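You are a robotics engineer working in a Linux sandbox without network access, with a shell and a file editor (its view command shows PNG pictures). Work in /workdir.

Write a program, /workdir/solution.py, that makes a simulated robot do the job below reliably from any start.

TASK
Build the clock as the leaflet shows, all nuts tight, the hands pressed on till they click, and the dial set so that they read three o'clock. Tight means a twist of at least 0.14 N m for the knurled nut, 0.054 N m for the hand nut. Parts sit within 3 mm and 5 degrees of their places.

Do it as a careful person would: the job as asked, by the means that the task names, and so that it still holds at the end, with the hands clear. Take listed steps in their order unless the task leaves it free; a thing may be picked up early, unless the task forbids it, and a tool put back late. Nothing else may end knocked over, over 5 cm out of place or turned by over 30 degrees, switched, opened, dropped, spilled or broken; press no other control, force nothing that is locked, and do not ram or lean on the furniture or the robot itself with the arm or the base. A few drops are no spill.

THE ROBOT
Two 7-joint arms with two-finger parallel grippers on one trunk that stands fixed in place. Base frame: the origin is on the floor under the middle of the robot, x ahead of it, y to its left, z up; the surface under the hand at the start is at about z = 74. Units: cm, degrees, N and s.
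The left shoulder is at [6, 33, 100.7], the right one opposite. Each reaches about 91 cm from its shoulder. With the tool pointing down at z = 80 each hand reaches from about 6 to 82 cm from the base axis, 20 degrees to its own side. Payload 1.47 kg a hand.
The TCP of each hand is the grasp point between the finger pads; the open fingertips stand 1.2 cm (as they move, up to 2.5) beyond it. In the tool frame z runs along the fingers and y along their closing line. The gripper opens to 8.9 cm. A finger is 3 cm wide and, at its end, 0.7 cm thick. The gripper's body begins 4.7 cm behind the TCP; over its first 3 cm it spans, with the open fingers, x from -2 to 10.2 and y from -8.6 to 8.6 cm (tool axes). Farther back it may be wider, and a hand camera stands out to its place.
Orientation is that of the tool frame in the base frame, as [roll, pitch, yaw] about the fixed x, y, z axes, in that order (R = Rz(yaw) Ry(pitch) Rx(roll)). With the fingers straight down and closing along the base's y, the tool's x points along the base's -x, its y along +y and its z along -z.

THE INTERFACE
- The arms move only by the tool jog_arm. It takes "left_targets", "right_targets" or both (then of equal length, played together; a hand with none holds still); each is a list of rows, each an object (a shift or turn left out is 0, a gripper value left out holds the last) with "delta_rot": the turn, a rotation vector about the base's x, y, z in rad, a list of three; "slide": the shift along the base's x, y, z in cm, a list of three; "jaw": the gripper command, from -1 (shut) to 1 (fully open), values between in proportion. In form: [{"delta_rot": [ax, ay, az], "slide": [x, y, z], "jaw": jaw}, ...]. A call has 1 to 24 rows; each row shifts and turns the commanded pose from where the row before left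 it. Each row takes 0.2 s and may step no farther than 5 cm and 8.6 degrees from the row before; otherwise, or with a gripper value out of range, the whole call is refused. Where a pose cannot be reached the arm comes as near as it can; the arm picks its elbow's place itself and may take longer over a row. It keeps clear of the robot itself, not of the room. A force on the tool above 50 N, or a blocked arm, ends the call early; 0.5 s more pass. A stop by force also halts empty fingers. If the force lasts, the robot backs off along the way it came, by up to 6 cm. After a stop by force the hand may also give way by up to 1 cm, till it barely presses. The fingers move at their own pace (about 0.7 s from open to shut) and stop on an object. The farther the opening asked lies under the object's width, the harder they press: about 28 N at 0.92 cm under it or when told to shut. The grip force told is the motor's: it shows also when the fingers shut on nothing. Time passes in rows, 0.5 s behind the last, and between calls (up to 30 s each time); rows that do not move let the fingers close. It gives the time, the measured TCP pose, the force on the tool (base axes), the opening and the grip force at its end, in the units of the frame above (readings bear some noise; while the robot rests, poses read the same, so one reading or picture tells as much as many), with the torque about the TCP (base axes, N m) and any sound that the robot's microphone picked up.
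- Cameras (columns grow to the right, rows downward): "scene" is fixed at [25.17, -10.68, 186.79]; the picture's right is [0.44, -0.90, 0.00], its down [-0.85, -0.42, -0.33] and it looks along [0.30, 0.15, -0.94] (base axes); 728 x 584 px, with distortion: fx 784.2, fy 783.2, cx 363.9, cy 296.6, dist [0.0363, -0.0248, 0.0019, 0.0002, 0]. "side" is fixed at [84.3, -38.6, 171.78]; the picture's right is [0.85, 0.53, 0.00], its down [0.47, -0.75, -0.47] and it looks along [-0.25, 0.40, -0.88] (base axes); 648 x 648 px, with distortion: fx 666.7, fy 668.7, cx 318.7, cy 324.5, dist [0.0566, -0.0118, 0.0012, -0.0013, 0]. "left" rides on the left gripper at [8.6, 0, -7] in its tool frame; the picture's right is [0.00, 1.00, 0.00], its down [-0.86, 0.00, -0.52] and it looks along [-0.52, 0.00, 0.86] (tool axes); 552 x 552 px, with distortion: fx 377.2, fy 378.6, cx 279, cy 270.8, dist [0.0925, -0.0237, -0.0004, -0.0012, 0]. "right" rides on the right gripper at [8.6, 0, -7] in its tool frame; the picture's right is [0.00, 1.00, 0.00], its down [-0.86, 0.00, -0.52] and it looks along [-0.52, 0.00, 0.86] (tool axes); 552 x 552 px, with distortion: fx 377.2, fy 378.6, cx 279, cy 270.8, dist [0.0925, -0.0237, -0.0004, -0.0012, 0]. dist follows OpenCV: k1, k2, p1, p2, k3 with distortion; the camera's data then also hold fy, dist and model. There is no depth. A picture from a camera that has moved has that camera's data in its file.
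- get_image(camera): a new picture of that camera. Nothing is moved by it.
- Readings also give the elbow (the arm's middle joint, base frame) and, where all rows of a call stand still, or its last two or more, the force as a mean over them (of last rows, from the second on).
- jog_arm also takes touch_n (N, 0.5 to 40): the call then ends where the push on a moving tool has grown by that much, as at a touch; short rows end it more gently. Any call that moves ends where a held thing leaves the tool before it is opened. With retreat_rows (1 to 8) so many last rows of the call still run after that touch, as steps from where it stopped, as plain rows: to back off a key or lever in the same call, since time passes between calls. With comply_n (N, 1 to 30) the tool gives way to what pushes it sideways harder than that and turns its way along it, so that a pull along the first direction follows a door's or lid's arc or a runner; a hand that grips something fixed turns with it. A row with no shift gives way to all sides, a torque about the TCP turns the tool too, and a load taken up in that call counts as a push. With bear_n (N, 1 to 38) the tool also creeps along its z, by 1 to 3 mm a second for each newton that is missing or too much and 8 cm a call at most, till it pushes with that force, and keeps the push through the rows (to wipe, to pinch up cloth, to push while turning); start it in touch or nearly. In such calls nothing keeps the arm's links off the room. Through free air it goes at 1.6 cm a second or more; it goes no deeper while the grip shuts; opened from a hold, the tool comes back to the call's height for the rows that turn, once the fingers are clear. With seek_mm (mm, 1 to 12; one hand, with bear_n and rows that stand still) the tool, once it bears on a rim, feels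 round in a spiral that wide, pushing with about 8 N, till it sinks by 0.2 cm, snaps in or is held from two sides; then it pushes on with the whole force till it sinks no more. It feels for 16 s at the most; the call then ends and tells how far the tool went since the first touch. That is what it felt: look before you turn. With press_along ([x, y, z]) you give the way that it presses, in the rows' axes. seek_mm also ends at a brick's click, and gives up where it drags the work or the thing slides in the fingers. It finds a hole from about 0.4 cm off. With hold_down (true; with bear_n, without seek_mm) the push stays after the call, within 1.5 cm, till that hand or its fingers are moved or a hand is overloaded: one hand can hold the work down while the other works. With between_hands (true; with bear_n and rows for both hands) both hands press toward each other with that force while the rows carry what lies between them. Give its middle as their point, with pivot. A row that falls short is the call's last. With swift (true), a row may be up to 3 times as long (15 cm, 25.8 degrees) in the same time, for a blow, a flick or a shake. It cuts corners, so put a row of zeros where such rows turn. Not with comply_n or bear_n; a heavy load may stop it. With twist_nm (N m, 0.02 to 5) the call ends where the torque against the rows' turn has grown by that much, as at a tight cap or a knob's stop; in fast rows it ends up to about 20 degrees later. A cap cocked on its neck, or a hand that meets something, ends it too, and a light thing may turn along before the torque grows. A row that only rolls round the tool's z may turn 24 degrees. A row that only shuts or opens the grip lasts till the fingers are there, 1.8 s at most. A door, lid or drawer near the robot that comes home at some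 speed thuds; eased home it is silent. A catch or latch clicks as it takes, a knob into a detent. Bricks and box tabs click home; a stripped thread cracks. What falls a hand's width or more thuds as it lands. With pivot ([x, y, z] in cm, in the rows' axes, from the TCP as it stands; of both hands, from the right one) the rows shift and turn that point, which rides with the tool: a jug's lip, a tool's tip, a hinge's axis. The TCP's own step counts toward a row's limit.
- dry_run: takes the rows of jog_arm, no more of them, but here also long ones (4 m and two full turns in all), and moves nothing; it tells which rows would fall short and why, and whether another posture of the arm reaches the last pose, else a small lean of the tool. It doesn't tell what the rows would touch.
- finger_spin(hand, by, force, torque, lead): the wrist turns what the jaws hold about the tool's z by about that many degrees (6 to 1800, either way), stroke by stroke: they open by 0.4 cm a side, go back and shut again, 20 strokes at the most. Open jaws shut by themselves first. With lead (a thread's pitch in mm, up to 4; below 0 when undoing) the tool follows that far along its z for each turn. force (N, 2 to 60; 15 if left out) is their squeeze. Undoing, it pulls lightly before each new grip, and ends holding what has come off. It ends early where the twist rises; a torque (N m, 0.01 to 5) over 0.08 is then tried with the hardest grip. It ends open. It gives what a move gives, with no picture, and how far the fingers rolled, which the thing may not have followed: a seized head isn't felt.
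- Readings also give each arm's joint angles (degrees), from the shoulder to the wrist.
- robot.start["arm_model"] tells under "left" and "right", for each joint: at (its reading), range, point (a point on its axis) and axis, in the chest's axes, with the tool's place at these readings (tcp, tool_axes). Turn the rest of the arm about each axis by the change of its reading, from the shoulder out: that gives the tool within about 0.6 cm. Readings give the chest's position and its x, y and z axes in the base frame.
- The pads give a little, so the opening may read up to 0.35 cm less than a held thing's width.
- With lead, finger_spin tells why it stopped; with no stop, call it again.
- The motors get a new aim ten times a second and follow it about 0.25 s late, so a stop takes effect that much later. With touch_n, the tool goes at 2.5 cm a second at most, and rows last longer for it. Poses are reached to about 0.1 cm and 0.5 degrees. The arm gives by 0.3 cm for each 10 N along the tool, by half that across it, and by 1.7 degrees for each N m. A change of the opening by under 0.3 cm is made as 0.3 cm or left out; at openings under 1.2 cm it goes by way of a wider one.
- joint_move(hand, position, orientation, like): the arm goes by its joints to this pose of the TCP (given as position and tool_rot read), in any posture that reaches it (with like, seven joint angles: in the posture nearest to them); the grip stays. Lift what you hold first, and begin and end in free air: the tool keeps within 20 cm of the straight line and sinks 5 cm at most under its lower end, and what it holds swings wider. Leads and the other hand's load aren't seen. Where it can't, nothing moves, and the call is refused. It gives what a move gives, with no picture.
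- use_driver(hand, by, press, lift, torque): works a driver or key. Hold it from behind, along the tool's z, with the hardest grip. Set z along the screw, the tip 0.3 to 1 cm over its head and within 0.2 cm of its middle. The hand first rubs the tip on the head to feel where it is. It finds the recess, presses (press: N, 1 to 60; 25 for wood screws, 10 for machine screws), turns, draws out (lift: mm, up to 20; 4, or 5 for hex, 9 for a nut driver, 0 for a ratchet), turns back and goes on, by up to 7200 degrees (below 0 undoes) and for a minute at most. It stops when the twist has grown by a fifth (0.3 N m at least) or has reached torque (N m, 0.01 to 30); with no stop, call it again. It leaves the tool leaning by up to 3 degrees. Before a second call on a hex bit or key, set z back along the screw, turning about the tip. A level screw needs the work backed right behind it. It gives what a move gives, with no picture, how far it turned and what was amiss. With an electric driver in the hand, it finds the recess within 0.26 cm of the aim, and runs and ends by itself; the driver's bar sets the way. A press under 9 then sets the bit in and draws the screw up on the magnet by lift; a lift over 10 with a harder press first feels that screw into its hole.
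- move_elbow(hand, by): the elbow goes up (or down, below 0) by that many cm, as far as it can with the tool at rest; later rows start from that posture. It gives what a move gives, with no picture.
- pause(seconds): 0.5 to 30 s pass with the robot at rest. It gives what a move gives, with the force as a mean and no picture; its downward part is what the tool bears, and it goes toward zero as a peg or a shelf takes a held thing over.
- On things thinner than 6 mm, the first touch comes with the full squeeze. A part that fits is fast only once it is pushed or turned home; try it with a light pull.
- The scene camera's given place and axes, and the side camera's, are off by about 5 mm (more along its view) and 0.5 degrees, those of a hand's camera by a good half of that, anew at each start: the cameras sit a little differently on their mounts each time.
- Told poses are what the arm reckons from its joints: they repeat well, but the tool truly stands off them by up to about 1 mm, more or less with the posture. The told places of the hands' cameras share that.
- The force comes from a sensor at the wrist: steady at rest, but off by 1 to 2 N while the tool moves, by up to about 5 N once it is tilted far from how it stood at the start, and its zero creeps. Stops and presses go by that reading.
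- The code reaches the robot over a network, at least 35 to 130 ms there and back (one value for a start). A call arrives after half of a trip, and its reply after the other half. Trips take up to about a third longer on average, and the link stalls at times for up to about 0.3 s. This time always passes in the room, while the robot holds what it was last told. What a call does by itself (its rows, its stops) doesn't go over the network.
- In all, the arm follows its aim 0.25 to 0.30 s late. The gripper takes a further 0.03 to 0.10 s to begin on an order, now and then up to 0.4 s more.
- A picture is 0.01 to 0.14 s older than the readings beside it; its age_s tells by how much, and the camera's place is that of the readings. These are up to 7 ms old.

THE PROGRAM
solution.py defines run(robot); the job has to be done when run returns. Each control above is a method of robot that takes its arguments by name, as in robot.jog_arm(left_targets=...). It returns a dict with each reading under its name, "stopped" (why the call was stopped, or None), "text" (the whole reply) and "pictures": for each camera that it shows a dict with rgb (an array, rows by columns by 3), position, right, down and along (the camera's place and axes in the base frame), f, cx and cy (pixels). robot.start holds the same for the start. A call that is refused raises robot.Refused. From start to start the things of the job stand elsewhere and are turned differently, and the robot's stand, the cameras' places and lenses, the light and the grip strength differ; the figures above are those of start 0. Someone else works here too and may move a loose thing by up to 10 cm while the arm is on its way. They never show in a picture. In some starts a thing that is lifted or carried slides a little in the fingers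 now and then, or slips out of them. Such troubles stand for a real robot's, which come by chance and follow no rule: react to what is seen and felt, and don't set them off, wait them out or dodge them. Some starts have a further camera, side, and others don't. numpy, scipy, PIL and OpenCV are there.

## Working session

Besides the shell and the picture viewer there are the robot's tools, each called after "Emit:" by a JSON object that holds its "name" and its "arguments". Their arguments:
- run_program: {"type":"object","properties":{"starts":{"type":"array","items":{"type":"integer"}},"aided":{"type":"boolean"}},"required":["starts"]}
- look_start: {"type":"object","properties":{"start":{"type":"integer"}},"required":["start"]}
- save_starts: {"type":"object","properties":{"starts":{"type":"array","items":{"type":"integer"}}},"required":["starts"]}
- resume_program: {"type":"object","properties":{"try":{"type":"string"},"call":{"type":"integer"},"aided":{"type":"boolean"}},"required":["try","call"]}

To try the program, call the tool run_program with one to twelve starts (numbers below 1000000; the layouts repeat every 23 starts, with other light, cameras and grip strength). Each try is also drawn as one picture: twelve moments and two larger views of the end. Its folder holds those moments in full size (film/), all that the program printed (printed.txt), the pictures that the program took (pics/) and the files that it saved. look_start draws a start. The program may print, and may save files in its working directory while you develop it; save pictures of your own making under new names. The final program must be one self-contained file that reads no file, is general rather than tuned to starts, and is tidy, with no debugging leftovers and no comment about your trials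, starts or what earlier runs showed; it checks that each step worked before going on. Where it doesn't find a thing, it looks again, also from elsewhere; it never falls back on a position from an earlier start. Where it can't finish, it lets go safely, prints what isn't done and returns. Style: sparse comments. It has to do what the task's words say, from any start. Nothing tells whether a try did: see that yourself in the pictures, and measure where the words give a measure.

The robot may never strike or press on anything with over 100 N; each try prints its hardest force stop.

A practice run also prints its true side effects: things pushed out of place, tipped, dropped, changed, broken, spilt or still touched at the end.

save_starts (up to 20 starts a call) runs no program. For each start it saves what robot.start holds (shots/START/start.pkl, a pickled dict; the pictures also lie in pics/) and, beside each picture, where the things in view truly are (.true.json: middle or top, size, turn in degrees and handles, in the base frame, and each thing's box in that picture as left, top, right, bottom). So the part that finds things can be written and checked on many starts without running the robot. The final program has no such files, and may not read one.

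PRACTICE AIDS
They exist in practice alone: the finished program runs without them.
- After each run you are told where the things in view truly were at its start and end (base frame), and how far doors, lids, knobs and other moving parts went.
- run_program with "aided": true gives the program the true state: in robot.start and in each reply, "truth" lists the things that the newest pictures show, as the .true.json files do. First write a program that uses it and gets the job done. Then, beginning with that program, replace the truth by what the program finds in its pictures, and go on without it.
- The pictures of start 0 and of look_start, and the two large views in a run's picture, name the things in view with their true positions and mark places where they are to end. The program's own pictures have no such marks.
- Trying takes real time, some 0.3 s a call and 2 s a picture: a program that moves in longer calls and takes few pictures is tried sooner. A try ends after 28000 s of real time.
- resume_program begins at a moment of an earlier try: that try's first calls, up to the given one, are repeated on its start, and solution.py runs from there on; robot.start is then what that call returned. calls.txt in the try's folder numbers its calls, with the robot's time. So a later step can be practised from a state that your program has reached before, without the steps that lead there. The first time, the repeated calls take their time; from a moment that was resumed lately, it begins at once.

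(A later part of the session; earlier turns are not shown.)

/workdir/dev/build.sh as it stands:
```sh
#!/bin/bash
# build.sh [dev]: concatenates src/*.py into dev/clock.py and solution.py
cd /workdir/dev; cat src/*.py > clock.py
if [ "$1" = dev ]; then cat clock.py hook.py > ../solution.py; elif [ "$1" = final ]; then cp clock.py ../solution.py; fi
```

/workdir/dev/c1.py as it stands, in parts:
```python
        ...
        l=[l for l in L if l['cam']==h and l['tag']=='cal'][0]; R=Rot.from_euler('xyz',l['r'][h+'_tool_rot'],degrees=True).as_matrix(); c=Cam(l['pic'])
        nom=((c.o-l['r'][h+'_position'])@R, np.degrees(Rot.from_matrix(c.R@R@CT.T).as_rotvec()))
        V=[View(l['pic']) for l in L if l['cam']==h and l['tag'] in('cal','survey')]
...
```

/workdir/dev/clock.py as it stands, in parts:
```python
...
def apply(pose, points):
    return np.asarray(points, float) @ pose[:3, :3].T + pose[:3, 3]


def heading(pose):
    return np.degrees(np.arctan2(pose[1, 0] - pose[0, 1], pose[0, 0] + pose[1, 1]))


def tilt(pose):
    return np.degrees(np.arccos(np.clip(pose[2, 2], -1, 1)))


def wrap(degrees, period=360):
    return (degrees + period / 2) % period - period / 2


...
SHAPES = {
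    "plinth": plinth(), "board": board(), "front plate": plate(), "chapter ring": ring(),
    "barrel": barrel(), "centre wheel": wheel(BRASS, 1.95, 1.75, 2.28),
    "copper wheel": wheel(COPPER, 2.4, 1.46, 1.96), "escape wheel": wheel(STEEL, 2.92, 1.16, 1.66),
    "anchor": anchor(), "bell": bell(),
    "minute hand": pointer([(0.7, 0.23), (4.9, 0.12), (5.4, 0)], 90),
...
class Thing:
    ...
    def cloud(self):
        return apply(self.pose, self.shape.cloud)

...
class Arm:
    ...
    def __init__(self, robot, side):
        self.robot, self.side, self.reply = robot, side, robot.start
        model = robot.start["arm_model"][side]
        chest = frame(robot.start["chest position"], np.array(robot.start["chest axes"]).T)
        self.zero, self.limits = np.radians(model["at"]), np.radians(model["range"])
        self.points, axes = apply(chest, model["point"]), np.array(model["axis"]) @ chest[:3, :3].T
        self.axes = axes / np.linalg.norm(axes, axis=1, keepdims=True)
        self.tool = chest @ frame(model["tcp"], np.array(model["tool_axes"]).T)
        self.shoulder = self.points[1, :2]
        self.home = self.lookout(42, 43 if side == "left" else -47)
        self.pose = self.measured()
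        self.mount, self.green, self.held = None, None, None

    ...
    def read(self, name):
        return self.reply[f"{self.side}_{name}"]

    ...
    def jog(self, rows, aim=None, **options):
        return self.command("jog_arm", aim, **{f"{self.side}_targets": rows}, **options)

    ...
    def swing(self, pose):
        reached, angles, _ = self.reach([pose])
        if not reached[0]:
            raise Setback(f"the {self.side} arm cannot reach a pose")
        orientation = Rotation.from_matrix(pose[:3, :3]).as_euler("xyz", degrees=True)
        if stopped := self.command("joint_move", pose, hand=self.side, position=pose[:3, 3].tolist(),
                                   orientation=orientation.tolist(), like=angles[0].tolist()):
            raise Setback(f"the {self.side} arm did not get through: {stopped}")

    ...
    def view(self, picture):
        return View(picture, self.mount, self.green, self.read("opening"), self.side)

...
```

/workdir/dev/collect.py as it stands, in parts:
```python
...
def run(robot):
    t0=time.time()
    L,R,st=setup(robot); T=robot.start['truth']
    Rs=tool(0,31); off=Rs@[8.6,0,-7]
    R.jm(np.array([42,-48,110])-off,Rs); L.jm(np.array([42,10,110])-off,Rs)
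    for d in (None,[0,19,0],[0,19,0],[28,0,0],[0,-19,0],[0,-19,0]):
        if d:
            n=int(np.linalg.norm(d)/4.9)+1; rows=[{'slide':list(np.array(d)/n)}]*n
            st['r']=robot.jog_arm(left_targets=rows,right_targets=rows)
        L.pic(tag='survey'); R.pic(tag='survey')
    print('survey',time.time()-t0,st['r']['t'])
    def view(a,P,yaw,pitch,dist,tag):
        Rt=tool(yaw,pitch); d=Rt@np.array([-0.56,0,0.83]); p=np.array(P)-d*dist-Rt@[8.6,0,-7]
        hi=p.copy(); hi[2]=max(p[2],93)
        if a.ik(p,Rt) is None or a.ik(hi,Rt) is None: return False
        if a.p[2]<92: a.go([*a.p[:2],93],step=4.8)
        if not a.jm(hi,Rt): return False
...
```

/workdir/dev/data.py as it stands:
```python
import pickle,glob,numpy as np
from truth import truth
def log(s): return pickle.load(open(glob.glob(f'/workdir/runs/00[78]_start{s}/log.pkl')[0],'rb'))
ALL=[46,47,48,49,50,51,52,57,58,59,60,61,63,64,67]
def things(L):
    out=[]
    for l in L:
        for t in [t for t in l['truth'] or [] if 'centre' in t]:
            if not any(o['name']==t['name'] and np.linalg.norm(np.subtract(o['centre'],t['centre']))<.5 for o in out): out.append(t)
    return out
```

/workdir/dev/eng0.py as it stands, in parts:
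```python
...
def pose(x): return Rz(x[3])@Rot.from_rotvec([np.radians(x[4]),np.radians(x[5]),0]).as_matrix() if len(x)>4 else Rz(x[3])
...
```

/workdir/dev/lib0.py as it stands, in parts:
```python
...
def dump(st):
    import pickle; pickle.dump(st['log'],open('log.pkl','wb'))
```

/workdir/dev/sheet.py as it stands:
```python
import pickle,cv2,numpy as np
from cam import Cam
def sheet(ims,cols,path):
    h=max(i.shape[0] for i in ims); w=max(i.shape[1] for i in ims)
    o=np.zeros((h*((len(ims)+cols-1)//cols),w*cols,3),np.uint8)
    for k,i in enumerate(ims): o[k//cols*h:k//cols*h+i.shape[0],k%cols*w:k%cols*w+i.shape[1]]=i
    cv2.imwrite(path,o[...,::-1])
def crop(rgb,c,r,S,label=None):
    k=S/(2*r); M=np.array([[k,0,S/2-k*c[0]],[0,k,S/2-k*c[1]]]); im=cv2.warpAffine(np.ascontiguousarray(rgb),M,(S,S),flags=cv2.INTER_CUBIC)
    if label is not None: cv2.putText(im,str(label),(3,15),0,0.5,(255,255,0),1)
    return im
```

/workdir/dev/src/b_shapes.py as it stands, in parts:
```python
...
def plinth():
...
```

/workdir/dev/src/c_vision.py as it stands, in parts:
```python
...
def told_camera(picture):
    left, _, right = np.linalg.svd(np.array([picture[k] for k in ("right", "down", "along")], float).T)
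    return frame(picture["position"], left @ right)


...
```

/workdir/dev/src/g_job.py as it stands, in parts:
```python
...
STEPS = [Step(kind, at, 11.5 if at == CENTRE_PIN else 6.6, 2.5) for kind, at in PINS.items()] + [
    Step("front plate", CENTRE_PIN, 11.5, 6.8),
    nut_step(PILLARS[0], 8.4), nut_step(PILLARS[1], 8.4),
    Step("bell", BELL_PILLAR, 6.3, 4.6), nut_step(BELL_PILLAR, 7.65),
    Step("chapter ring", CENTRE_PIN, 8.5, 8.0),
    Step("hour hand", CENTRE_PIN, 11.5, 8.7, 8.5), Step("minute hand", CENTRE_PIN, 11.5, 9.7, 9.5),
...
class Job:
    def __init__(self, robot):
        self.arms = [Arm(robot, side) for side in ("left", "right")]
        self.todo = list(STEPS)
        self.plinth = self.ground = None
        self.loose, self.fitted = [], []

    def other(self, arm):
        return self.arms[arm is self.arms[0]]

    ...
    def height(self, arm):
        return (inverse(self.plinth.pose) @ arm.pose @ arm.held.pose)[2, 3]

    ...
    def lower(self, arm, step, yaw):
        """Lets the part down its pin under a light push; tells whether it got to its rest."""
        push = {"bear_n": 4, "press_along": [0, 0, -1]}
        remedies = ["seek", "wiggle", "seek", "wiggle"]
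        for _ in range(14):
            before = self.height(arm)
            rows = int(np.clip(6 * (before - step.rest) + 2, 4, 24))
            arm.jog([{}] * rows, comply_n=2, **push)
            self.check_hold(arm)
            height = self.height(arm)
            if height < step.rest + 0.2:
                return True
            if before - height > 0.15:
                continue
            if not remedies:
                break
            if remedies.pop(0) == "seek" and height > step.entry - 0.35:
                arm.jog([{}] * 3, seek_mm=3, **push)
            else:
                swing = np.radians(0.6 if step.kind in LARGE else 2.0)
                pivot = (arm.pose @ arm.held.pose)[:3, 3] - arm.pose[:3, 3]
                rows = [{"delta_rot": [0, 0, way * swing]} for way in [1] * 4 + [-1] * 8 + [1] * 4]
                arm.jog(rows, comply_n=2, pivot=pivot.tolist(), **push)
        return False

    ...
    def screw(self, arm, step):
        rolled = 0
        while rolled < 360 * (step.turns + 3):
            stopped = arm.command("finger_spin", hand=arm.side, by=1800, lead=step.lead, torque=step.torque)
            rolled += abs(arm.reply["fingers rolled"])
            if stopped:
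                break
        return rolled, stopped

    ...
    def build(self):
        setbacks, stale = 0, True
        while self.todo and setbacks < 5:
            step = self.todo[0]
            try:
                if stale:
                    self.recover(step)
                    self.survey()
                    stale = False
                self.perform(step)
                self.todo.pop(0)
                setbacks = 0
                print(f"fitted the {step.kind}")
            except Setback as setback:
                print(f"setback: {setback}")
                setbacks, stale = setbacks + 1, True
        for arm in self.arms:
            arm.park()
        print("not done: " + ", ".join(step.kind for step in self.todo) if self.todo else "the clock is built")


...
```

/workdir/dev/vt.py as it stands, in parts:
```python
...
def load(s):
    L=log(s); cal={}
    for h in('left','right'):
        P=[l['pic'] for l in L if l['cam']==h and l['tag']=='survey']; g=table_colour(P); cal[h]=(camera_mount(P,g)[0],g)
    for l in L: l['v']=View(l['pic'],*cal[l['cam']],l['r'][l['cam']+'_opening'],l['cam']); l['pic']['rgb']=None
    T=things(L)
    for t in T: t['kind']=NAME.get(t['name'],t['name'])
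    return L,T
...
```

```bash
cd /workdir/dev; cat t1.py t5.py vt.py truth.py; ls stock; ls ../runs; cat ../shots/0/pics/*scene*.true.json | head -c 2500
```

```text
from vt import *
KINDS=['barrel','centre wheel','copper wheel','escape wheel','anchor','front plate']+['knurled nut']*3+['bell','chapter ring','hour hand','minute hand','hand nut']
for s in map(int,sys.argv[1:]):
    L,T=load(s); V=[l['v'] for l in L if l['tag']=='survey']; t0=time.time()
    F=take_stock(KINDS,V); t1=time.time(); G0=Ground(V,F); C=G0.cloud; out=[]
    for t in T:
        k=t['kind']
        if k not in SHAPES: continue
        sh=SHAPES[k]; c=(sh.cloud.min(0)+sh.cloud.max(0))/2
        G=sorted([f for f in F if f.kind==k],key=lambda f:np.linalg.norm(apply(f.pose,c)-t['centre']))
        if not G: out.append(k+' MISSING'); continue
        f=G[0]; e=np.linalg.norm(apply(f.pose,c)-t['centre']); y=wrap(heading(f.pose)-t['yaw'],sh.period) if sh.period else 0
        if e>.35 or abs(y)>3 or abs(tilt(f.pose)-t['tilt'])>3 or f.score<.5 or t['tilt']>20: out.append('%s s%.2f e%.1f y%.0f t%.0f/%s'%(k[:8],f.score,e,y,tilt(f.pose),t['tilt']))
    print(s,'%.0fs %.1fs'%(t1-t0,time.time()-t1),len(C),'; '.join(out),flush=True)
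    pickle.dump(([(f.kind,f.pose,f.score) for f in F],G0),open(f'stock/{s}.pkl','wb'))
# planner dry run on all layouts, from truth (tilted parts from stock files where there are some)
from vt import *
import truth as TR,os
class Rob: pass
for lay in map(int,sys.argv[1:]):
    r=Rob(); r.start=TR.start(lay); J=Job(r); f=f'stock/{lay+46}.pkl'
    if os.path.exists(f):
        F,J.ground=pickle.load(open(f,'rb')); F=[Thing(*x) for x in F]
    else:
        F=[]; J.ground=pickle.load(open('stock/46.pkl','rb'))[1]; J.ground.cloud=J.ground.cloud[J.ground.cloud[:,0]>88]; J.ground.bare[:]=True
        for t in TR.truth(lay):
            k=NAME.get(t['name'],t['name'])
            if k in SHAPES:
                sh=SHAPES[k]; c=(sh.cloud.min(0)+sh.cloud.max(0))/2
                F.append(Thing(k,frame([*t['centre'][:2],max(74,t['foot_top_z'][0])])@turn(Z,t['yaw'])@shift(-c[0],-c[1],0),.6))
    J.plinth=[f for f in F if f.kind=='plinth'][0]; J.loose=[f for f in F if f is not J.plinth]; out=[]; t0=time.time()
    for a in J.arms: a.pose=a.home
    for st in STEPS:
        o=st.kind[:4]+st.kind[-2:]
        for it in range(3):
            P=[(*J.plan_pick(t,st),t) for t in J.loose if t.kind==st.kind]
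            if not P: o+=' none'; break
            c,a,h,t=min(P,key=lambda p:p[0])
            if a is None: o+=' NOPLAN(%s)'%t.middle.round(); J.loose.remove(t); break
            J.loose.remove(t); a.held=Thing(st.kind,inverse(h)); y=J.plan_fit(a,st); p=180-tilt(h)
            o+=' %s%.0f/%.1f'%(a.side[0].upper(),p,c)
            if y is not None: break
            sp=J.free_spot(a,st,a.held.pose); J.loose.append(Thing(st.kind,sp)); o+='>'
        else: o+=' STUCK'
        J.fitted.append(Thing(st.kind,shift(*st.at,st.seat))); 
        if '>' in o or 'NO' in o or 'no' in o or p>1 or c>3.5: out.append(o)
    print(lay,J.plinth.pose[:2,3].round(),'%.0fs'%(time.time()-t0),'; '.join(out),flush=True)
from clock import *
import pickle,time,sys
from data import log,things,ALL
from sheet import sheet,crop
np.set_printoptions(precision=2,suppress=True,linewidth=170)
NAME={'clock plinth':'plinth','wheel board':'board','spring barrel':'barrel','clock anchor':'anchor','clock bell':'bell'}
def load(s):
    L=log(s); cal={}
    for h in('left','right'):
        P=[l['pic'] for l in L if l['cam']==h and l['tag']=='survey']; g=table_colour(P); cal[h]=(camera_mount(P,g)[0],g)
    for l in L: l['v']=View(l['pic'],*cal[l['cam']],l['r'][l['cam']+'_opening'],l['cam']); l['pic']['rgb']=None
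    T=things(L)
    for t in T: t['kind']=NAME.get(t['name'],t['name'])
    return L,T
def overlay(v,shape,pose,size=300,label=None,r=None):
    E=shape.edges; eye=apply(inverse(pose),v.pose[:3,3])-E[:,:3]; k=((eye*E[:,6:9]).sum(1)>0)^((eye*E[:,9:12]).sum(1)>0)
    u=v.pixels(apply(pose,E[k,:3])); c=(u.max(0)+u.min(0))/2; r=r or np.ptp(u,axis=0).max()*.65+4
    im=crop(v.rgb,c,r,size,label)
    for q in (u-c)*size/2/r+size/2: cv2.circle(im,tuple(np.round(q*16).astype(int)),16,(255,0,255),-1,cv2.LINE_AA,4)
    return im
import json,glob,pickle
def truth(s):
    out=[]
    for f in sorted(glob.glob(f'/workdir/shots/{s}/pics/*.true.json')):
        for t in json.load(open(f))['things']:
            if not any(o['name']==t['name'] and o['centre']==t['centre'] for o in out): out.append(t)
    return out
def start(s): return pickle.load(open(f'/workdir/shots/{s}/start.pkl','rb'))
46.pkl
47.pkl
48.pkl
49.pkl
50.pkl
51.pkl
52.pkl
57.pkl
58.pkl
59.pkl
60.pkl
61.pkl
63.pkl
64.pkl
67.pkl
003_start13
004_start29
005_start20
006_start20
007_start57
007_start59
007_start60
008_start46
008_start47
008_start48
008_start49
008_start50
008_start51
008_start52
008_start58
008_start61
008_start63
008_start64
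008_start67
009_start58
010_start58
011_start58
012_start58
{"time_s": 0.0, "things": [{"name": "clock plinth", "centre": [57.6, 6.3, 79.7], "size": [24.0, 15.0, 11.5], "yaw": -91.0, "tilt": 0, "foot_top_z": [74.0, 85.5], "box": [264, 235, 432, 381]}, {"name": "spring barrel", "centre": [64.1, 54.3, 76.1], "size": [5.3, 5.3, 4.2], "yaw": -141.0, "tilt": 0, "foot_top_z": [74.0, 78.2], "box": [100, 135, 129, 157]}, {"name": "centre wheel", "centre": [41.7, 37.5, 77.1], "size": [4.3, 4.3, 4.2], "yaw": -121.0, "tilt": 0, "foot_top_z": [75.0, 79.2], "box": [102, 293, 136, 325]}, {"name": "copper wheel", "centre": [44.0, 13.1, 76.1], "size": [3.7, 3.7, 4.2], "yaw": -89.0, "tilt": 0, "foot_top_z": [74.0, 78.2], "box": [259, 354, 288, 383]}, {"name": "escape wheel", "centre": [64.1, 29.0, 76.1], "size": [3.5, 3.5, 4.2], "yaw": -151.0, "tilt": 0, "foot_top_z": [74.0, 78.2], "box": [233, 197, 257, 220]}, {"name": "clock anchor", "centre": [72.6, 54.0, 76.1], "size": [4.2, 2.3, 4.2], "yaw": -81.0, "tilt": 0, "foot_top_z": [74.0, 78.2], "box": [121, 92, 146, 114]}, {"name": "front plate", "centre": [71.4, -2.4, 74.8], "size": [18.4, 5.4, 1.7], "yaw": -100.0, "tilt": 0, "foot_top_z": [74.0, 75.7], "box": [391, 214, 508, 294]}, {"name": "chapter ring", "centre": [67.5, -21.4, 75.5], "size": [11.8, 11.8, 0.3], "yaw": -131.0, "tilt": 0, "foot_top_z": [75.4, 75.7], "box": [517, 295, 597, 372]}, {"name": "clock bell", "centre": [71.9, 12.7, 74.9], "size": [4.6, 4.6, 1.8], "yaw": -38.0, "tilt": 0, "foot_top_z": [74.0, 75.8], "box": [348, 202, 378, 232]}, {"name": "knurled nut", "centre": [74.2, 22.5, 74.6], "size": [2.1, 2.1, 1.2], "yaw": 59.0, "tilt": 0, "foot_top_z": [74.0, 75.2], "box": [307, 171, 321, 187]}, {"name": "knurled nut", "centre": [50.5, -39.2, 74.6], "size": [2.1, 2.1, 1.2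], "yaw": 80.0, "tilt": 0, "foot_top_z": [74.0, 75.2], "box": [622, 488, 640, 505]}, {"name": "hour hand", "centre": [72.0, 31.4, 74.5], "size": [4.5, 1.4, 1.0], "yaw": 134.0, "tilt": 0, "foot_top_z": [74.0, 75.0], "box": [246, 161, 273, 175]}, {"name": "minute hand", "centre": [59.0, 24.7, 74.5], "size": [1.4, 6.2, 1.0], "yaw": -8.0, "tilt": 0, "foot_top_z": [74.0, 75.0], "box": [240, 244, 273, 267]}, {"name": "hand nut", "centre": [54.5, -31.0, 74.5], "size": [1.6, 1.6, 1.1], "yaw": 37.0, "tilt": 0, "foot_top_z": [74.0, 75.1]}, {"name": "knurled nut", "centre": [59.6, -35.6, 74.6], "size": [2.1, 2.1, 1.2], "yaw": -17.0, "tilt": 0, "foot_top_z": [74.0, 75.2], "box": [620, 417, 638, 434]}, {"name": "wheel board", "centre": [47.1, 37.8, 75.2], "size":
```

View /workdir/start0/pics/000_scene.png

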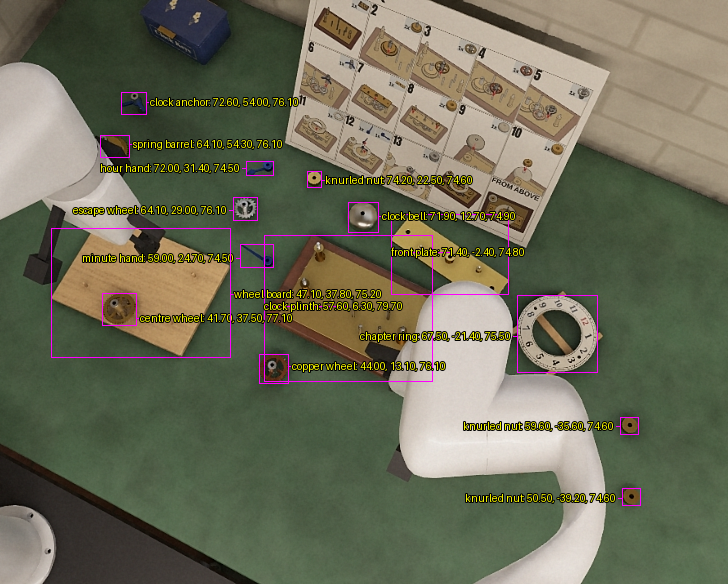

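```bash
cd /workdir; ls view; cat dev/data.py dev/sheet.py; cat solution.py | head -60; cat runs/012_start58/calls.txt | tail -20; nproc; free -m
```

```text
a.png
b.png
l0.png
l1.png
l2.png
m0.png
m1.png
m2.png
m3.png
import pickle,glob,numpy as np
from truth import truth
def log(s): return pickle.load(open(glob.glob(f'/workdir/runs/00[78]_start{s}/log.pkl')[0],'rb'))
ALL=[46,47,48,49,50,51,52,57,58,59,60,61,63,64,67]
def things(L):
    out=[]
    for l in L:
        for t in [t for t in l['truth'] or [] if 'centre' in t]:
            if not any(o['name']==t['name'] and np.linalg.norm(np.subtract(o['centre'],t['centre']))<.5 for o in out): out.append(t)
    return out
import pickle,cv2,numpy as np
from cam import Cam
def sheet(ims,cols,path):
    h=max(i.shape[0] for i in ims); w=max(i.shape[1] for i in ims)
    o=np.zeros((h*((len(ims)+cols-1)//cols),w*cols,3),np.uint8)
    for k,i in enumerate(ims): o[k//cols*h:k//cols*h+i.shape[0],k%cols*w:k%cols*w+i.shape[1]]=i
    cv2.imwrite(path,o[...,::-1])
def crop(rgb,c,r,S,label=None):
    k=S/(2*r); M=np.array([[k,0,S/2-k*c[0]],[0,k,S/2-k*c[1]]]); im=cv2.warpAffine(np.ascontiguousarray(rgb),M,(S,S),flags=cv2.INTER_CUBIC)
    if label is not None: cv2.putText(im,str(label),(3,15),0,0.5,(255,255,0),1)
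    return im
import sys; sys.path.insert(0,'/workdir/dev')
from x2 import *
def run(robot):
    L,R,st=setup(robot)
    def PL(x,y,z): return np.array([56.1,1.0,74])+Rz(-94)@[x,y,z]
    def ins(a,P,yaw,w,depth):
        Rt=tool(yaw); p=np.array(P)+[0,0,tip(w)]
        a.jm([*p[:2],max(93,p[2]+depth+1)],Rt); a.go(p+[0,0,depth+.3],Rt,still=2)
        for i in range(3):
            a.jog([{}]*8,bear_n=4,comply_n=2); brief(a,'bear %s %s'%(a.p-p,np.degrees(Rot.from_matrix(a.R@Rt.T).as_rotvec())))
            if a.p[2]-p[2]<.3: break
    def press(a,name,top):
        a.jaw(2.2); a.go([*a.p[:2],top+2.5+.35],step=1); a.jaw(.75); brief(a,'narrow')
        for f in (8,16,24,32,38):
            a.jog([{}]*5,bear_n=f); brief(a,'bear %d'%f)
            if 'snap' in a.r['text']: print({k:v for k,v in a.r.items() if k not in('text','pictures','truth') and not k.startswith(('left','right','chest'))}); break
        a.pic(tag='pressed'); a.go(a.p+[0,0,3],step=1); tr(a,name,a.h); a.go([*a.p[:2],94])
    def twist(a,n,d):
        a.jaw(0); a.jog([{}]*2); o=[a.r[a.h+'_moment'][2]]
        for i in range(n):
            a.jog([{'delta_rot':[0,0,-np.radians(d)]}]); o.append(a.r[a.h+'_moment'][2])
            if 'heard' in a.r['text']: o.append([l for l in a.r['text'].split('\n') if 'heard' in l])
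        print('twist',o); a.jaw(3.5)
    try:
        pick(L,np.array([34.8,23.7,74.25])-Rz(-57)@[1.53,0,0],-57,1.46,3.5)
        ins(L,PL(0,-1.5,8.5+.25),-94,1.46,3.0); press(L,'hour hand',83.7)
        pick(L,np.array([75.1,30.3,74.25])-Rz(68)@[0,2.4,0],68+90-180,1.46,3.5)
        ins(L,PL(0,-1.5,9.5+.25),-94+90-180,1.46,2.0); press(L,'minute hand',84.7); park(L)
        pick(R,[44.1,-14.9,74.25],20,1.7,3.5)
        insert(R,PL(0,-1.5,10.5+.25),20,1.7,1.3)
        for i in range(4):
            spin(R,by=1800,lead=.8,torque=0.079); tr(R,'hand nut','right');
            if 'stopped:' in R.r['text']: break
        tr(R,'minute hand','right'); twist(R,16,4); tr(R,'hand nut','right'); tr(R,'minute hand','right')
        leave(R,3,'nut')
        R.jm([53.95,-6.65,92],tool(0)); R.go([53.95,-6.65,83.85],jaw=-.2); twist(R,20,4); tr(R,'knurled nut','right'); tr(R,'clock plinth')
    finally: dump(st)
173 521.2 s jog_arm
174 522.0 s jog_arm
175 522.8 s jog_arm
176 523.6 s jog_arm
177 524.4 s jog_arm
178 525.2 s jog_arm
179 526.0 s jog_arm
180 526.8 s jog_arm
181 527.6 s jog_arm
182 528.5 s jog_arm
183 529.2 s jog_arm
184 530.1 s jog_arm
185 530.9 s jog_arm
186 531.7 s jog_arm
187 532.5 s jog_arm
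188 533.3 s jog_arm
189 534.1 s jog_arm
190 535.5 s jog_arm
191 535.6 s get_image
192 535.7 s get_image
2
               total        used        free      shared  buff/cache   available
Mem:            3984         304        3754          13          99        3680
Swap:              0           0           0
```

```bash
cd /workdir/dev; rm -f stock/61.pkl stock/67.pkl
cat > hook.py <<'EOF'


# ================================================================ development hook
import pickle, time, traceback, json, os, resource
CFG = json.load(open('/workdir/dev/cfg.json'))
np.set_printoptions(precision=2, suppress=True, linewidth=200)
_NAME = {'clock plinth': 'plinth', 'wheel board': 'board', 'spring barrel': 'barrel', 'clock anchor': 'anchor', 'clock bell': 'bell'}
_T = open('trace.txt', 'w', buffering=1)
_S = dict(n=0, t=0, truth=[], pics=0, depth=0, all=[])
_print = print
def note(*a): _print(*a, file=_T)
def print(*a):
    note('##', *a)
    if not str(a[0]).startswith(('fitted', '  ')): _print('[%d %.0fs]' % (_S['n'], _S['t']), *a)

class Proxy:
    def __init__(s, robot, start): s.r, s.start, s.Refused = robot, start, robot.Refused
    def __getattr__(s, name):
        def call(**k):
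            try: r = getattr(s.r, name)(**k)
            except s.Refused as e:
                note('   .refused', name, e); raise
            _S['n'] += 1; _S['t'] = r.get('t', _S['t'])
            if name == 'get_image':
                _S['pics'] += 1; _S['truth'] = [t for t in r.get('truth') or [] if 'centre' in t]; _S['all'] += _S['truth']
                p = r['pictures'][k['camera']]; p['n'] = _S['n']
                pickle.dump((dict(p, rgb=cv2.imencode('.png', p['rgb'])[1]), _S['truth'], {q: v for q, v in r.items() if q not in ('pictures', 'truth', 'text')}), open('p%04d.pkl' % _S['n'], 'wb'))
                note('   .%d pic %s' % (_S['n'], k['camera']))
                return r
            h = k.get('hand') or ('left' if 'left_targets' in k else 'right')
            rows = k.get(h + '_targets', [])
            o = {q: (np.round(v, 1).tolist() if isinstance(v, list) else v) for q, v in k.items() if q not in ('hand', h + '_targets', 'orientation', 'position', 'like', 'press_along')}
            note('   .%d %.0fs %s %s%d %s p%s F%s w%.2f J%s %s %s' % (_S['n'], _S['t'], name[:5], h[0], len(rows), o or '', np.array(r[h + '_position']), np.array(r[h + '_force']).round(1), r[h + '_opening'],
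                 np.array(r[h + '_joint angles']).round().astype(int).tolist(), 'STOP ' + r['stopped'] if r['stopped'] else '', 'HEARD ' + str(r['heard']) if r.get('heard') else ''))
            if name == 'finger_spin' or 'seek_mm' in k: note('    ', {q: v for q, v in r.items() if q not in ('text', 'pictures', 'truth', 't', 'stopped') and not q.startswith(('left', 'right', 'chest'))})
            return r
        return call

def versus(kind, pose, pool=None):
    sh = SHAPES[kind]; c = (sh.cloud.min(0) + sh.cloud.max(0)) / 2; p = apply(pose, c)
    C = [t for t in (pool or _S['truth']) if _NAME.get(t['name'], t['name']) == kind]
    o = '%s at %s y%.0f t%.0f' % (kind, pose[:3, 3], heading(pose), tilt(pose))
    if not C: return o
    t = min(C[::-1], key=lambda t: np.linalg.norm(p - t['centre']))
    return o + ' | err %s y%.1f true tilt %s foot %s' % (p - t['centre'], wrap(heading(pose) - t['yaw'], sh.period) if sh.period else 0, t['tilt'], t['foot_top_z'][0])

def after(cls, name, report):
    old = getattr(cls, name)
    def new(self, *a, **k):
        t0 = time.process_time(); out = old(self, *a, **k)
        note('%s(%.1fs):' % (name, time.process_time() - t0), report(self, out, *a, **k)); return out
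    setattr(cls, name, new)

exec(open('/workdir/dev/reports.py').read())

def snapshot(job):
    robots = [a.robot for a in job.arms]
    for a in job.arms: a.robot = None; a.reply = {k: v for k, v in a.reply.items() if k not in ('pictures',)}
    pickle.dump({k: ([dict(a.__dict__, held=None) for a in v] if k == 'arms' else plain(v)) for k, v in job.__dict__.items()}, open('state%d.pkl' % _S['n'], 'wb'))
    for a, r in zip(job.arms, robots): a.robot = r
def plain(v):
    if isinstance(v, list): return [plain(x) for x in v]
    if isinstance(v, (Thing, Step, Ground)): return ('@', type(v).__name__, {k: plain(x) for k, x in v.__dict__.items()})
    return v
def unplain(v):
    if isinstance(v, list): return [unplain(x) for x in v]
    if isinstance(v, tuple) and v and isinstance(v[0], str) and v[0] == '@':
        o = object.__new__(globals()[v[1]]); o.__dict__.update({k: unplain(x) for k, x in v[2].items()}); return o
    return v
_perform = Job.perform
def perform(self, step):
    note('\n=== %s (call %d, %.0fs, cpu %.0f)' % (step.kind, _S['n'], _S['t'], time.process_time())); snapshot(self)
    if len(STEPS) - len(self.todo) >= CFG.get('until', 99): raise KeyboardInterrupt
    return _perform(self, step)
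Job.perform = perform

def run(robot):
    try:
        if 'arm_model' in robot.start and not CFG.get('state'): job = Job(Proxy(robot, robot.start))
        else:
            st = pickle.load(open('/workdir/runs/' + CFG['state'], 'rb')); job = object.__new__(Job); px = Proxy(robot, robot.start)
            _S['n'] = int(CFG['state'].split('state')[1][:-4])
            job.__dict__.update({k: unplain(v) for k, v in st.items()}); job.arms = [object.__new__(Arm) for _ in range(2)]
            job.todo = STEPS[-len(job.todo):]
            for a, d in zip(job.arms, st['arms']): a.__dict__.update(d); a.robot = px
        job.build()
    except KeyboardInterrupt: pass
    except Exception:
        note(traceback.format_exc()); _print(traceback.format_exc()[-700:])
    _print('calls %d pics %d sim %.0fs cpu %.0fs mem %dMB' % (_S['n'], _S['pics'], _S['t'], time.process_time(), resource.getrusage(0).ru_maxrss / 1024))
EOF
cat > reports.py <<'EOF'
after(Job, 'survey', lambda j, o: ''.join('\n   s%.2f ' % t.score + versus(t.kind, t.pose, _S['all']) for t in [j.plinth] + j.loose))
after(Job, 'track_plinth', lambda j, o, arm, views: 'moved %.2f s%.2f ' % (o, j.plinth.score) + versus('plinth', j.plinth.pose))
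after(Job, 'track', lambda j, o, t, views: '%s s%.2f ' % (o, t.score) + versus(t.kind, t.pose))
after(Job, 'gauge', lambda j, o, arm, view: 's%.2f inhand %s lean %.1f ' % (arm.held.score, arm.held.pose[:3, 3], 180 - tilt(arm.held.pose)) + versus(arm.held.kind, view.tool @ arm.held.pose))
after(Job, 'plan_pick', lambda j, o, t, step: 'cost %.1f %s pitch %s' % (o[0], o[1] and o[1].side, o[1] and round(180 - tilt(o[2]))))
after(Job, 'inspect', lambda j, o, arm, step, yaw, h: 'None' if o is None else 's%.2f dz %.2f yaw %.1f ' % (o.score, o.pose[2, 3] - h, heading(o.pose)) + versus(o.kind, j.plinth.pose @ o.pose))
after(Job, 'lower', lambda j, o, arm, step, yaw: '%s dz %.2f' % (o, j.height(arm) - step.rest))
if CFG.get('nospin'):
    def _screw(self, arm, step): return 0, 'skipped'
    Job.screw = _screw
EOF
echo '{"nospin":1}' > cfg.json
python - <<'EOF'
import re
p='/workdir/dev/src/g_job.py'; s=open(p).read()
s=s.replace("""        self.loose, self.fitted = [], []

    def other""","""        self.loose, self.fitted = [], []
        self.stale = True

    def other""")
s=s.replace("setbacks, stale = 0, True","setbacks = 0").replace("if stale:","if self.stale:").replace("                    stale = False","                    self.stale = False").replace("setbacks, stale = setbacks + 1, True","setbacks, self.stale = setbacks + 1, True")
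open(p,'w').write(s)
EOF
./build.sh dev; OMP_NUM_THREADS=1 python t5.py 15 16 17 18 19 20 21 22
```

```text
15 [ 52. -16.] 6s barrel L10/1.8; coppel R10/5.3; handut L20/8.5> R0/0.2
16 [58.  1.] 6s knurut R10/7.9> L0/0.2
17 [61. -8.] 6s barrel L10/2.8; anchor L10/8.5> R0/2.3
18 [37. -4.] 5s barrel L10/1.8; centel L10/2.0; knurut R10/7.9> L0/0.2; knurut NOPLAN([ 79. -14.  75.])
19 [55.  9.] 5s anchor L10/5.4; fronte R10/1.8
20 [41. -4.] 6s bellll L30/9.6> L0/0.2
21 [54. -9.] 5s barrel L40/10.1> L0/1.5; centel L30/9.2> L0/0.5; knurut none; minund L10/7.9> R0/0.3
22 [59.  5.] 6s knurut R0/7.2> L0/0.2; handut L10/7.9> L0/0.2
```

Emit:
{"name": "run_program", "arguments": {"starts": [46,48,51,58], "aided": true}}

```text
start 46: the program ran to its end; ended at 626 s after 360 calls; force stops 0; side effects: clock centre is still touched; picture: runs/013_start46/film.png
truly, at the start (base frame, cm): clock plinth middle [57.6, 6.3, 79.7], turned -91.0 degrees; spring barrel middle [64.1, 54.3, 76.1], turned -141.0 degrees; centre wheel middle [41.7, 37.5, 77.1], turned -121.0 degrees; copper wheel middle [44.0, 13.1, 76.1], turned -89.0 degrees; escape wheel middle [64.1, 29.0, 76.1], turned -151.0 degrees; clock anchor middle [72.6, 54.0, 76.1], turned -81.0 degrees; front plate middle [71.4, -2.4, 74.8], turned -100.0 degrees; chapter ring middle [67.5, -21.4, 75.5], turned -131.0 degrees; clock bell middle [71.9, 12.7, 74.9], turned -38.0 degrees; knurled nut middle [74.2, 22.5, 74.6], turned 59.0 degrees; knurled nut middle [50.4, -39.2, 74.6], turned 80.0 degrees; hour hand middle [72.0, 31.4, 74.5], turned 134.0 degrees; minute hand middle [59.0, 24.7, 74.5], turned -8.0 degrees; hand nut middle [54.5, -31.0, 74.5], turned 37.0 degrees; knurled nut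 middle [59.6, -35.7, 74.6], turned -17.0 degrees; plate rest middle [50.1, -18.5, 74.7], turned -90.0 degrees
truly, at the end (base frame, cm): clock plinth middle [57.6, 6.3, 79.7], turned -91.0 degrees; spring barrel middle [56.1, 9.8, 78.6], turned -71.0 degrees; centre wheel middle [39.7, -47.1, 96.8], turned 131.0 degrees; copper wheel middle [44.0, 13.1, 76.1], turned -89.0 degrees; escape wheel middle [64.1, 29.0, 76.1], turned -151.0 degrees; clock anchor middle [72.6, 54.0, 76.1], turned -81.0 degrees; front plate middle [71.4, -2.4, 74.8], turned -100.0 degrees; chapter ring middle [67.5, -21.4, 75.5], turned -131.0 degrees; clock bell middle [71.9, 12.7, 74.9], turned -38.0 degrees; knurled nut middle [74.2, 22.5, 74.6], turned 59.0 degrees; knurled nut middle [50.4, -39.2, 74.6], turned 80.0 degrees; hour hand middle [72.0, 31.4, 74.5], turned 134.0 degrees; minute hand middle [59.0, 24.7, 74.5], turned -8.0 degrees; hand nut middle [54.5, -31.0, 74.5], turned 37.0 degrees; knurled nut middle [59.6, -35.7, 74.6], turned -17.0 degrees; wheel board middle [47.1, 37.8, 75.2], turned -88.0 degrees
truly, parts that move: casket lid turns from 0 (shut) to 100 (open) degrees: -0 at the start, -0 to -0 on the way, -0 at the end
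[90 171s] setback: the left arm refused a move: the rows must be a list of 1 to 24 entries
[156 282s] setback: the right arm refused a move: the rows must be a list of 1 to 24 entries
[222 395s] setback: the right arm refused a move: the rows must be a list of 1 to 24 entries
[287 504s] setback: the right arm refused a move: the rows must be a list of 1 to 24 entries
[353 620s] setback: the right arm refused a move: the rows must be a list of 1 to 24 entries
[355 626s] not done: centre wheel, copper wheel, escape wheel, anchor, front plate, knurled nut, knurled nut, bell, knurled nut, chapter ring, hour hand, minute hand, hand nut
calls 355 pics 95 sim 626s cpu 55s mem 231MB

start 48: the program ran to its end; ended at 288 s after 190 calls; force stops 0; side effects: none; picture: runs/013_start48/film.png
truly, at the start (base frame, cm): clock plinth middle [57.6, 3.5, 79.7], turned -90.0 degrees; spring barrel middle [68.9, 21.3, 76.1], turned -95.0 degrees; centre wheel middle [70.4, 43.7, 76.1], turned 28.0 degrees; copper wheel middle [42.9, -6.9, 76.1], turned -16.0 degrees; escape wheel middle [73.0, 36.4, 76.1], turned -153.0 degrees; clock anchor middle [66.9, 34.7, 76.1], turned -113.0 degrees; front plate middle [42.7, -38.4, 75.6], turned 116.0 degrees; chapter ring middle [68.4, -28.2, 75.5], turned -120.0 degrees; clock bell middle [39.2, 8.8, 74.9], turned -12.0 degrees; knurled nut middle [69.7, -5.3, 74.6], turned -21.0 degrees; knurled nut middle [42.5, 3.2, 74.6], turned 161.0 degrees; hour hand middle [45.9, 10.0, 74.5], turned -75.0 degrees; minute hand middle [39.7, 42.6, 74.5], turned 8.0 degrees; hand nut middle [65.1, -12.8, 74.5], turned -142.0 degrees; knurled nut middle [34.2, -10.5, 74.6], turned 5.0 degrees; plate rest middle [47.5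, -28.1, 74.7], turned -104.0 degrees
truly, at the end (base frame, cm): clock plinth middle [57.6, 3.5, 79.7], turned -90.0 degrees; spring barrel middle [56.1, 7.0, 78.6], turned 38.0 degrees; centre wheel middle [56.1, 3.5, 78.6], turned -94.0 degrees; copper wheel middle [42.9, -6.9, 76.1], turned -16.0 degrees; escape wheel middle [73.0, 36.4, 76.1], turned -153.0 degrees; clock anchor middle [66.9, 34.7, 76.1], turned -113.0 degrees; front plate middle [42.7, -38.4, 75.6], turned 116.0 degrees; chapter ring middle [68.4, -28.2, 75.5], turned -120.0 degrees; clock bell middle [39.2, 8.8, 74.9], turned -12.0 degrees; knurled nut middle [69.7, -5.3, 74.6], turned -21.0 degrees; knurled nut middle [42.5, 3.2, 74.6], turned 161.0 degrees; hour hand middle [45.9, 10.0, 74.5], turned -75.0 degrees; minute hand middle [39.7, 42.6, 74.5], turned 8.0 degrees; hand nut middle [65.1, -12.8, 74.5], turned -142.0 degrees; knurled nut middle [34.2, -10.5, 74.6], turned 5.0 degrees; plate rest middle [47.5, -28.1, 74.7], turned -104.0 degrees
truly, parts that move: casket lid turns from 0 (shut) to 100 (open) degrees: -0 at the start, -0 to -0 on the way, -0 at the end
[83 135s] setback: the centre wheel is not on its pin
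[112 168s] setback: no centre wheel is to be seen
[138 209s] setback: no centre wheel is to be seen
[164 248s] setback: no centre wheel is to be seen
[190 288s] setback: no centre wheel is to be seen
[190 288s] not done: centre wheel, copper wheel, escape wheel, anchor, front plate, knurled nut, knurled nut, bell, knurled nut, chapter ring, hour hand, minute hand, hand nut
calls 190 pics 72 sim 288s cpu 62s mem 239MB

start 51: the program ran to its end; ended at 1069 s after 497 calls; force stops 0; side effects: clock barrel is still touched; picture: runs/013_start51/film.png
truly, at the start (base frame, cm): clock plinth middle [62.6, 8.5, 79.7], turned -90.0 degrees; spring barrel middle [68.2, 50.9, 76.1], turned 61.0 degrees; centre wheel middle [91.4, 36.0, 76.1], turned -140.0 degrees; copper wheel middle [53.9, 43.0, 77.1], turned -130.0 degrees; escape wheel middle [72.1, 30.9, 76.1], turned 31.0 degrees; clock anchor middle [47.2, 12.4, 76.1], turned -23.0 degrees; front plate middle [68.3, -37.1, 74.8], turned -39.0 degrees; chapter ring middle [71.2, -19.1, 75.5], turned -98.0 degrees; clock bell middle [76.1, 42.3, 74.9], turned 166.0 degrees; knurled nut middle [71.9, 36.5, 74.6], turned -24.0 degrees; knurled nut middle [62.2, -9.2, 74.6], turned 149.0 degrees; hour hand middle [79.5, 34.7, 74.5], turned 125.0 degrees; minute hand middle [78.5, 15.5, 74.5], turned -94.0 degrees; hand nut middle [75.2, 25.6, 74.5], turned -125.0 degrees; knurled nut middle [45.2, 0.6, 74.6], turned 62.0 degrees; wheel board middle [58.6, 34.4, 75.2], turned -98.0 degrees
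truly, at the end (base frame, cm): clock plinth middle [62.5, 8.6, 79.7], turned -90.0 degrees; spring barrel middle [39.7, 43.0, 96.9], turned 49.0 degrees; centre wheel middle [91.4, 36.0, 76.1], turned -140.0 degrees; copper wheel middle [53.9, 43.0, 77.1], turned -130.0 degrees; escape wheel middle [72.1, 30.9, 76.1], turned 31.0 degrees; clock anchor middle [48.6, 10.5, 74.9], turned -9.0 degrees; front plate middle [68.3, -37.1, 74.8], turned -39.0 degrees; chapter ring middle [71.2, -19.1, 75.5], turned -98.0 degrees; clock bell middle [76.1, 42.3, 74.9], turned 166.0 degrees; knurled nut middle [71.9, 36.5, 74.6], turned -24.0 degrees; knurled nut middle [62.2, -9.2, 74.6], turned 149.0 degrees; hour hand middle [79.5, 34.7, 74.5], turned 125.0 degrees; minute hand middle [78.5, 15.5, 74.5], turned -94.0 degrees; hand nut middle [75.2, 25.6, 74.5], turned -125.0 degrees; knurled nut middle [45.2, 0.6, 74.6], turned 62.0 degrees; wheel board middle [58.6, 34.4, 75.2], turned -98.0 degrees
[94 199s] setback: the barrel does not go onto its pin
[195 414s] setback: the barrel does not go onto its pin
[293 624s] setback: the barrel does not go onto its pin
[391 838s] setback: the barrel does not go onto its pin
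[495 1063s] setback: the barrel does not go onto its pin
[497 1069s] not done: barrel, centre wheel, copper wheel, escape wheel, anchor, front plate, knurled nut, knurled nut, bell, knurled nut, chapter ring, hour hand, minute hand, hand nut
calls 497 pics 114 sim 1069s cpu 74s mem 239MB

start 58: the program ran to its end; ended at 990 s after 499 calls; force stops 0; side effects: clock barrel is still touched; picture: runs/013_start58/film.png
truly, at the start (base frame, cm): clock plinth middle [56.1, 1.0, 79.7], turned -94.0 degrees; spring barrel middle [80.2, 36.4, 76.1], turned -81.0 degrees; centre wheel middle [57.8, 50.1, 76.1], turned -179.0 degrees; copper wheel middle [70.1, 8.3, 76.1], turned 31.0 degrees; escape wheel middle [38.4, 41.4, 76.1], turned 136.0 degrees; clock anchor middle [56.4, 27.2, 77.1], turned -52.0 degrees; front plate middle [63.5, -43.5, 74.8], turned -15.0 degrees; chapter ring middle [64.4, -22.7, 75.5], turned -124.0 degrees; clock bell middle [58.3, 35.0, 75.9], turned -7.0 degrees; knurled nut middle [44.5, 16.2, 74.6], turned 128.0 degrees; knurled nut middle [71.7, -6.0, 74.6], turned -142.0 degrees; hour hand middle [34.8, 23.7, 74.5], turned -57.0 degrees; minute hand middle [75.1, 30.3, 74.5], turned 68.0 degrees; hand nut middle [44.1, -14.9, 74.5], turned -14.0 degrees; knurled nut middle [70.7, -34.8, 74.6], turned 14.0 degrees; plate rest middle [50.1, -23.5, 74.7], turned -90.0 degrees
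truly, at the end (base frame, cm): clock plinth middle [56.1, 1.1, 79.7], turned -94.0 degrees; spring barrel middle [39.8, -47.1, 96.8], turned 180.0 degrees; centre wheel middle [57.8, 50.1, 76.1], turned -179.0 degrees; copper wheel middle [70.1, 8.3, 76.1], turned 31.0 degrees; escape wheel middle [38.4, 41.4, 76.1], turned 136.0 degrees; clock anchor middle [56.4, 27.2, 77.1], turned -52.0 degrees; front plate middle [63.5, -43.5, 74.8], turned -15.0 degrees; chapter ring middle [64.4, -22.7, 75.5], turned -124.0 degrees; clock bell middle [58.3, 35.0, 75.9], turned -7.0 degrees; knurled nut middle [44.5, 16.2, 74.6], turned 128.0 degrees; knurled nut middle [71.7, -6.0, 74.6], turned -142.0 degrees; hour hand middle [34.8, 23.7, 74.5], turned -57.0 degrees; minute hand middle [75.1, 30.3, 74.5], turned 68.0 degrees; hand nut middle [44.1, -14.9, 74.5], turned -14.0 degrees; knurled nut middle [70.7, -34.8, 74.6], turned 14.0 degrees; wheel board middle [57.5, 31.6, 75.2], turned -92.0 degrees
truly, parts that move: casket lid turns from 0 (shut) to 100 (open) degrees: -0 at the start, -0 to -0 on the way, -0 at the end
[101 197s] setback: the barrel does not go onto its pin
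[203 396s] setback: the barrel does not go onto its pin
[301 589s] setback: the barrel does not go onto its pin
[399 787s] setback: the barrel does not go onto its pin
[497 985s] setback: the barrel does not go onto its pin
[499 990s] not done: barrel, centre wheel, copper wheel, escape wheel, anchor, front plate, knurled nut, knurled nut, bell, knurled nut, chapter ring, hour hand, minute hand, hand nut
calls 499 pics 114 sim 990s cpu 62s mem 260MB
```

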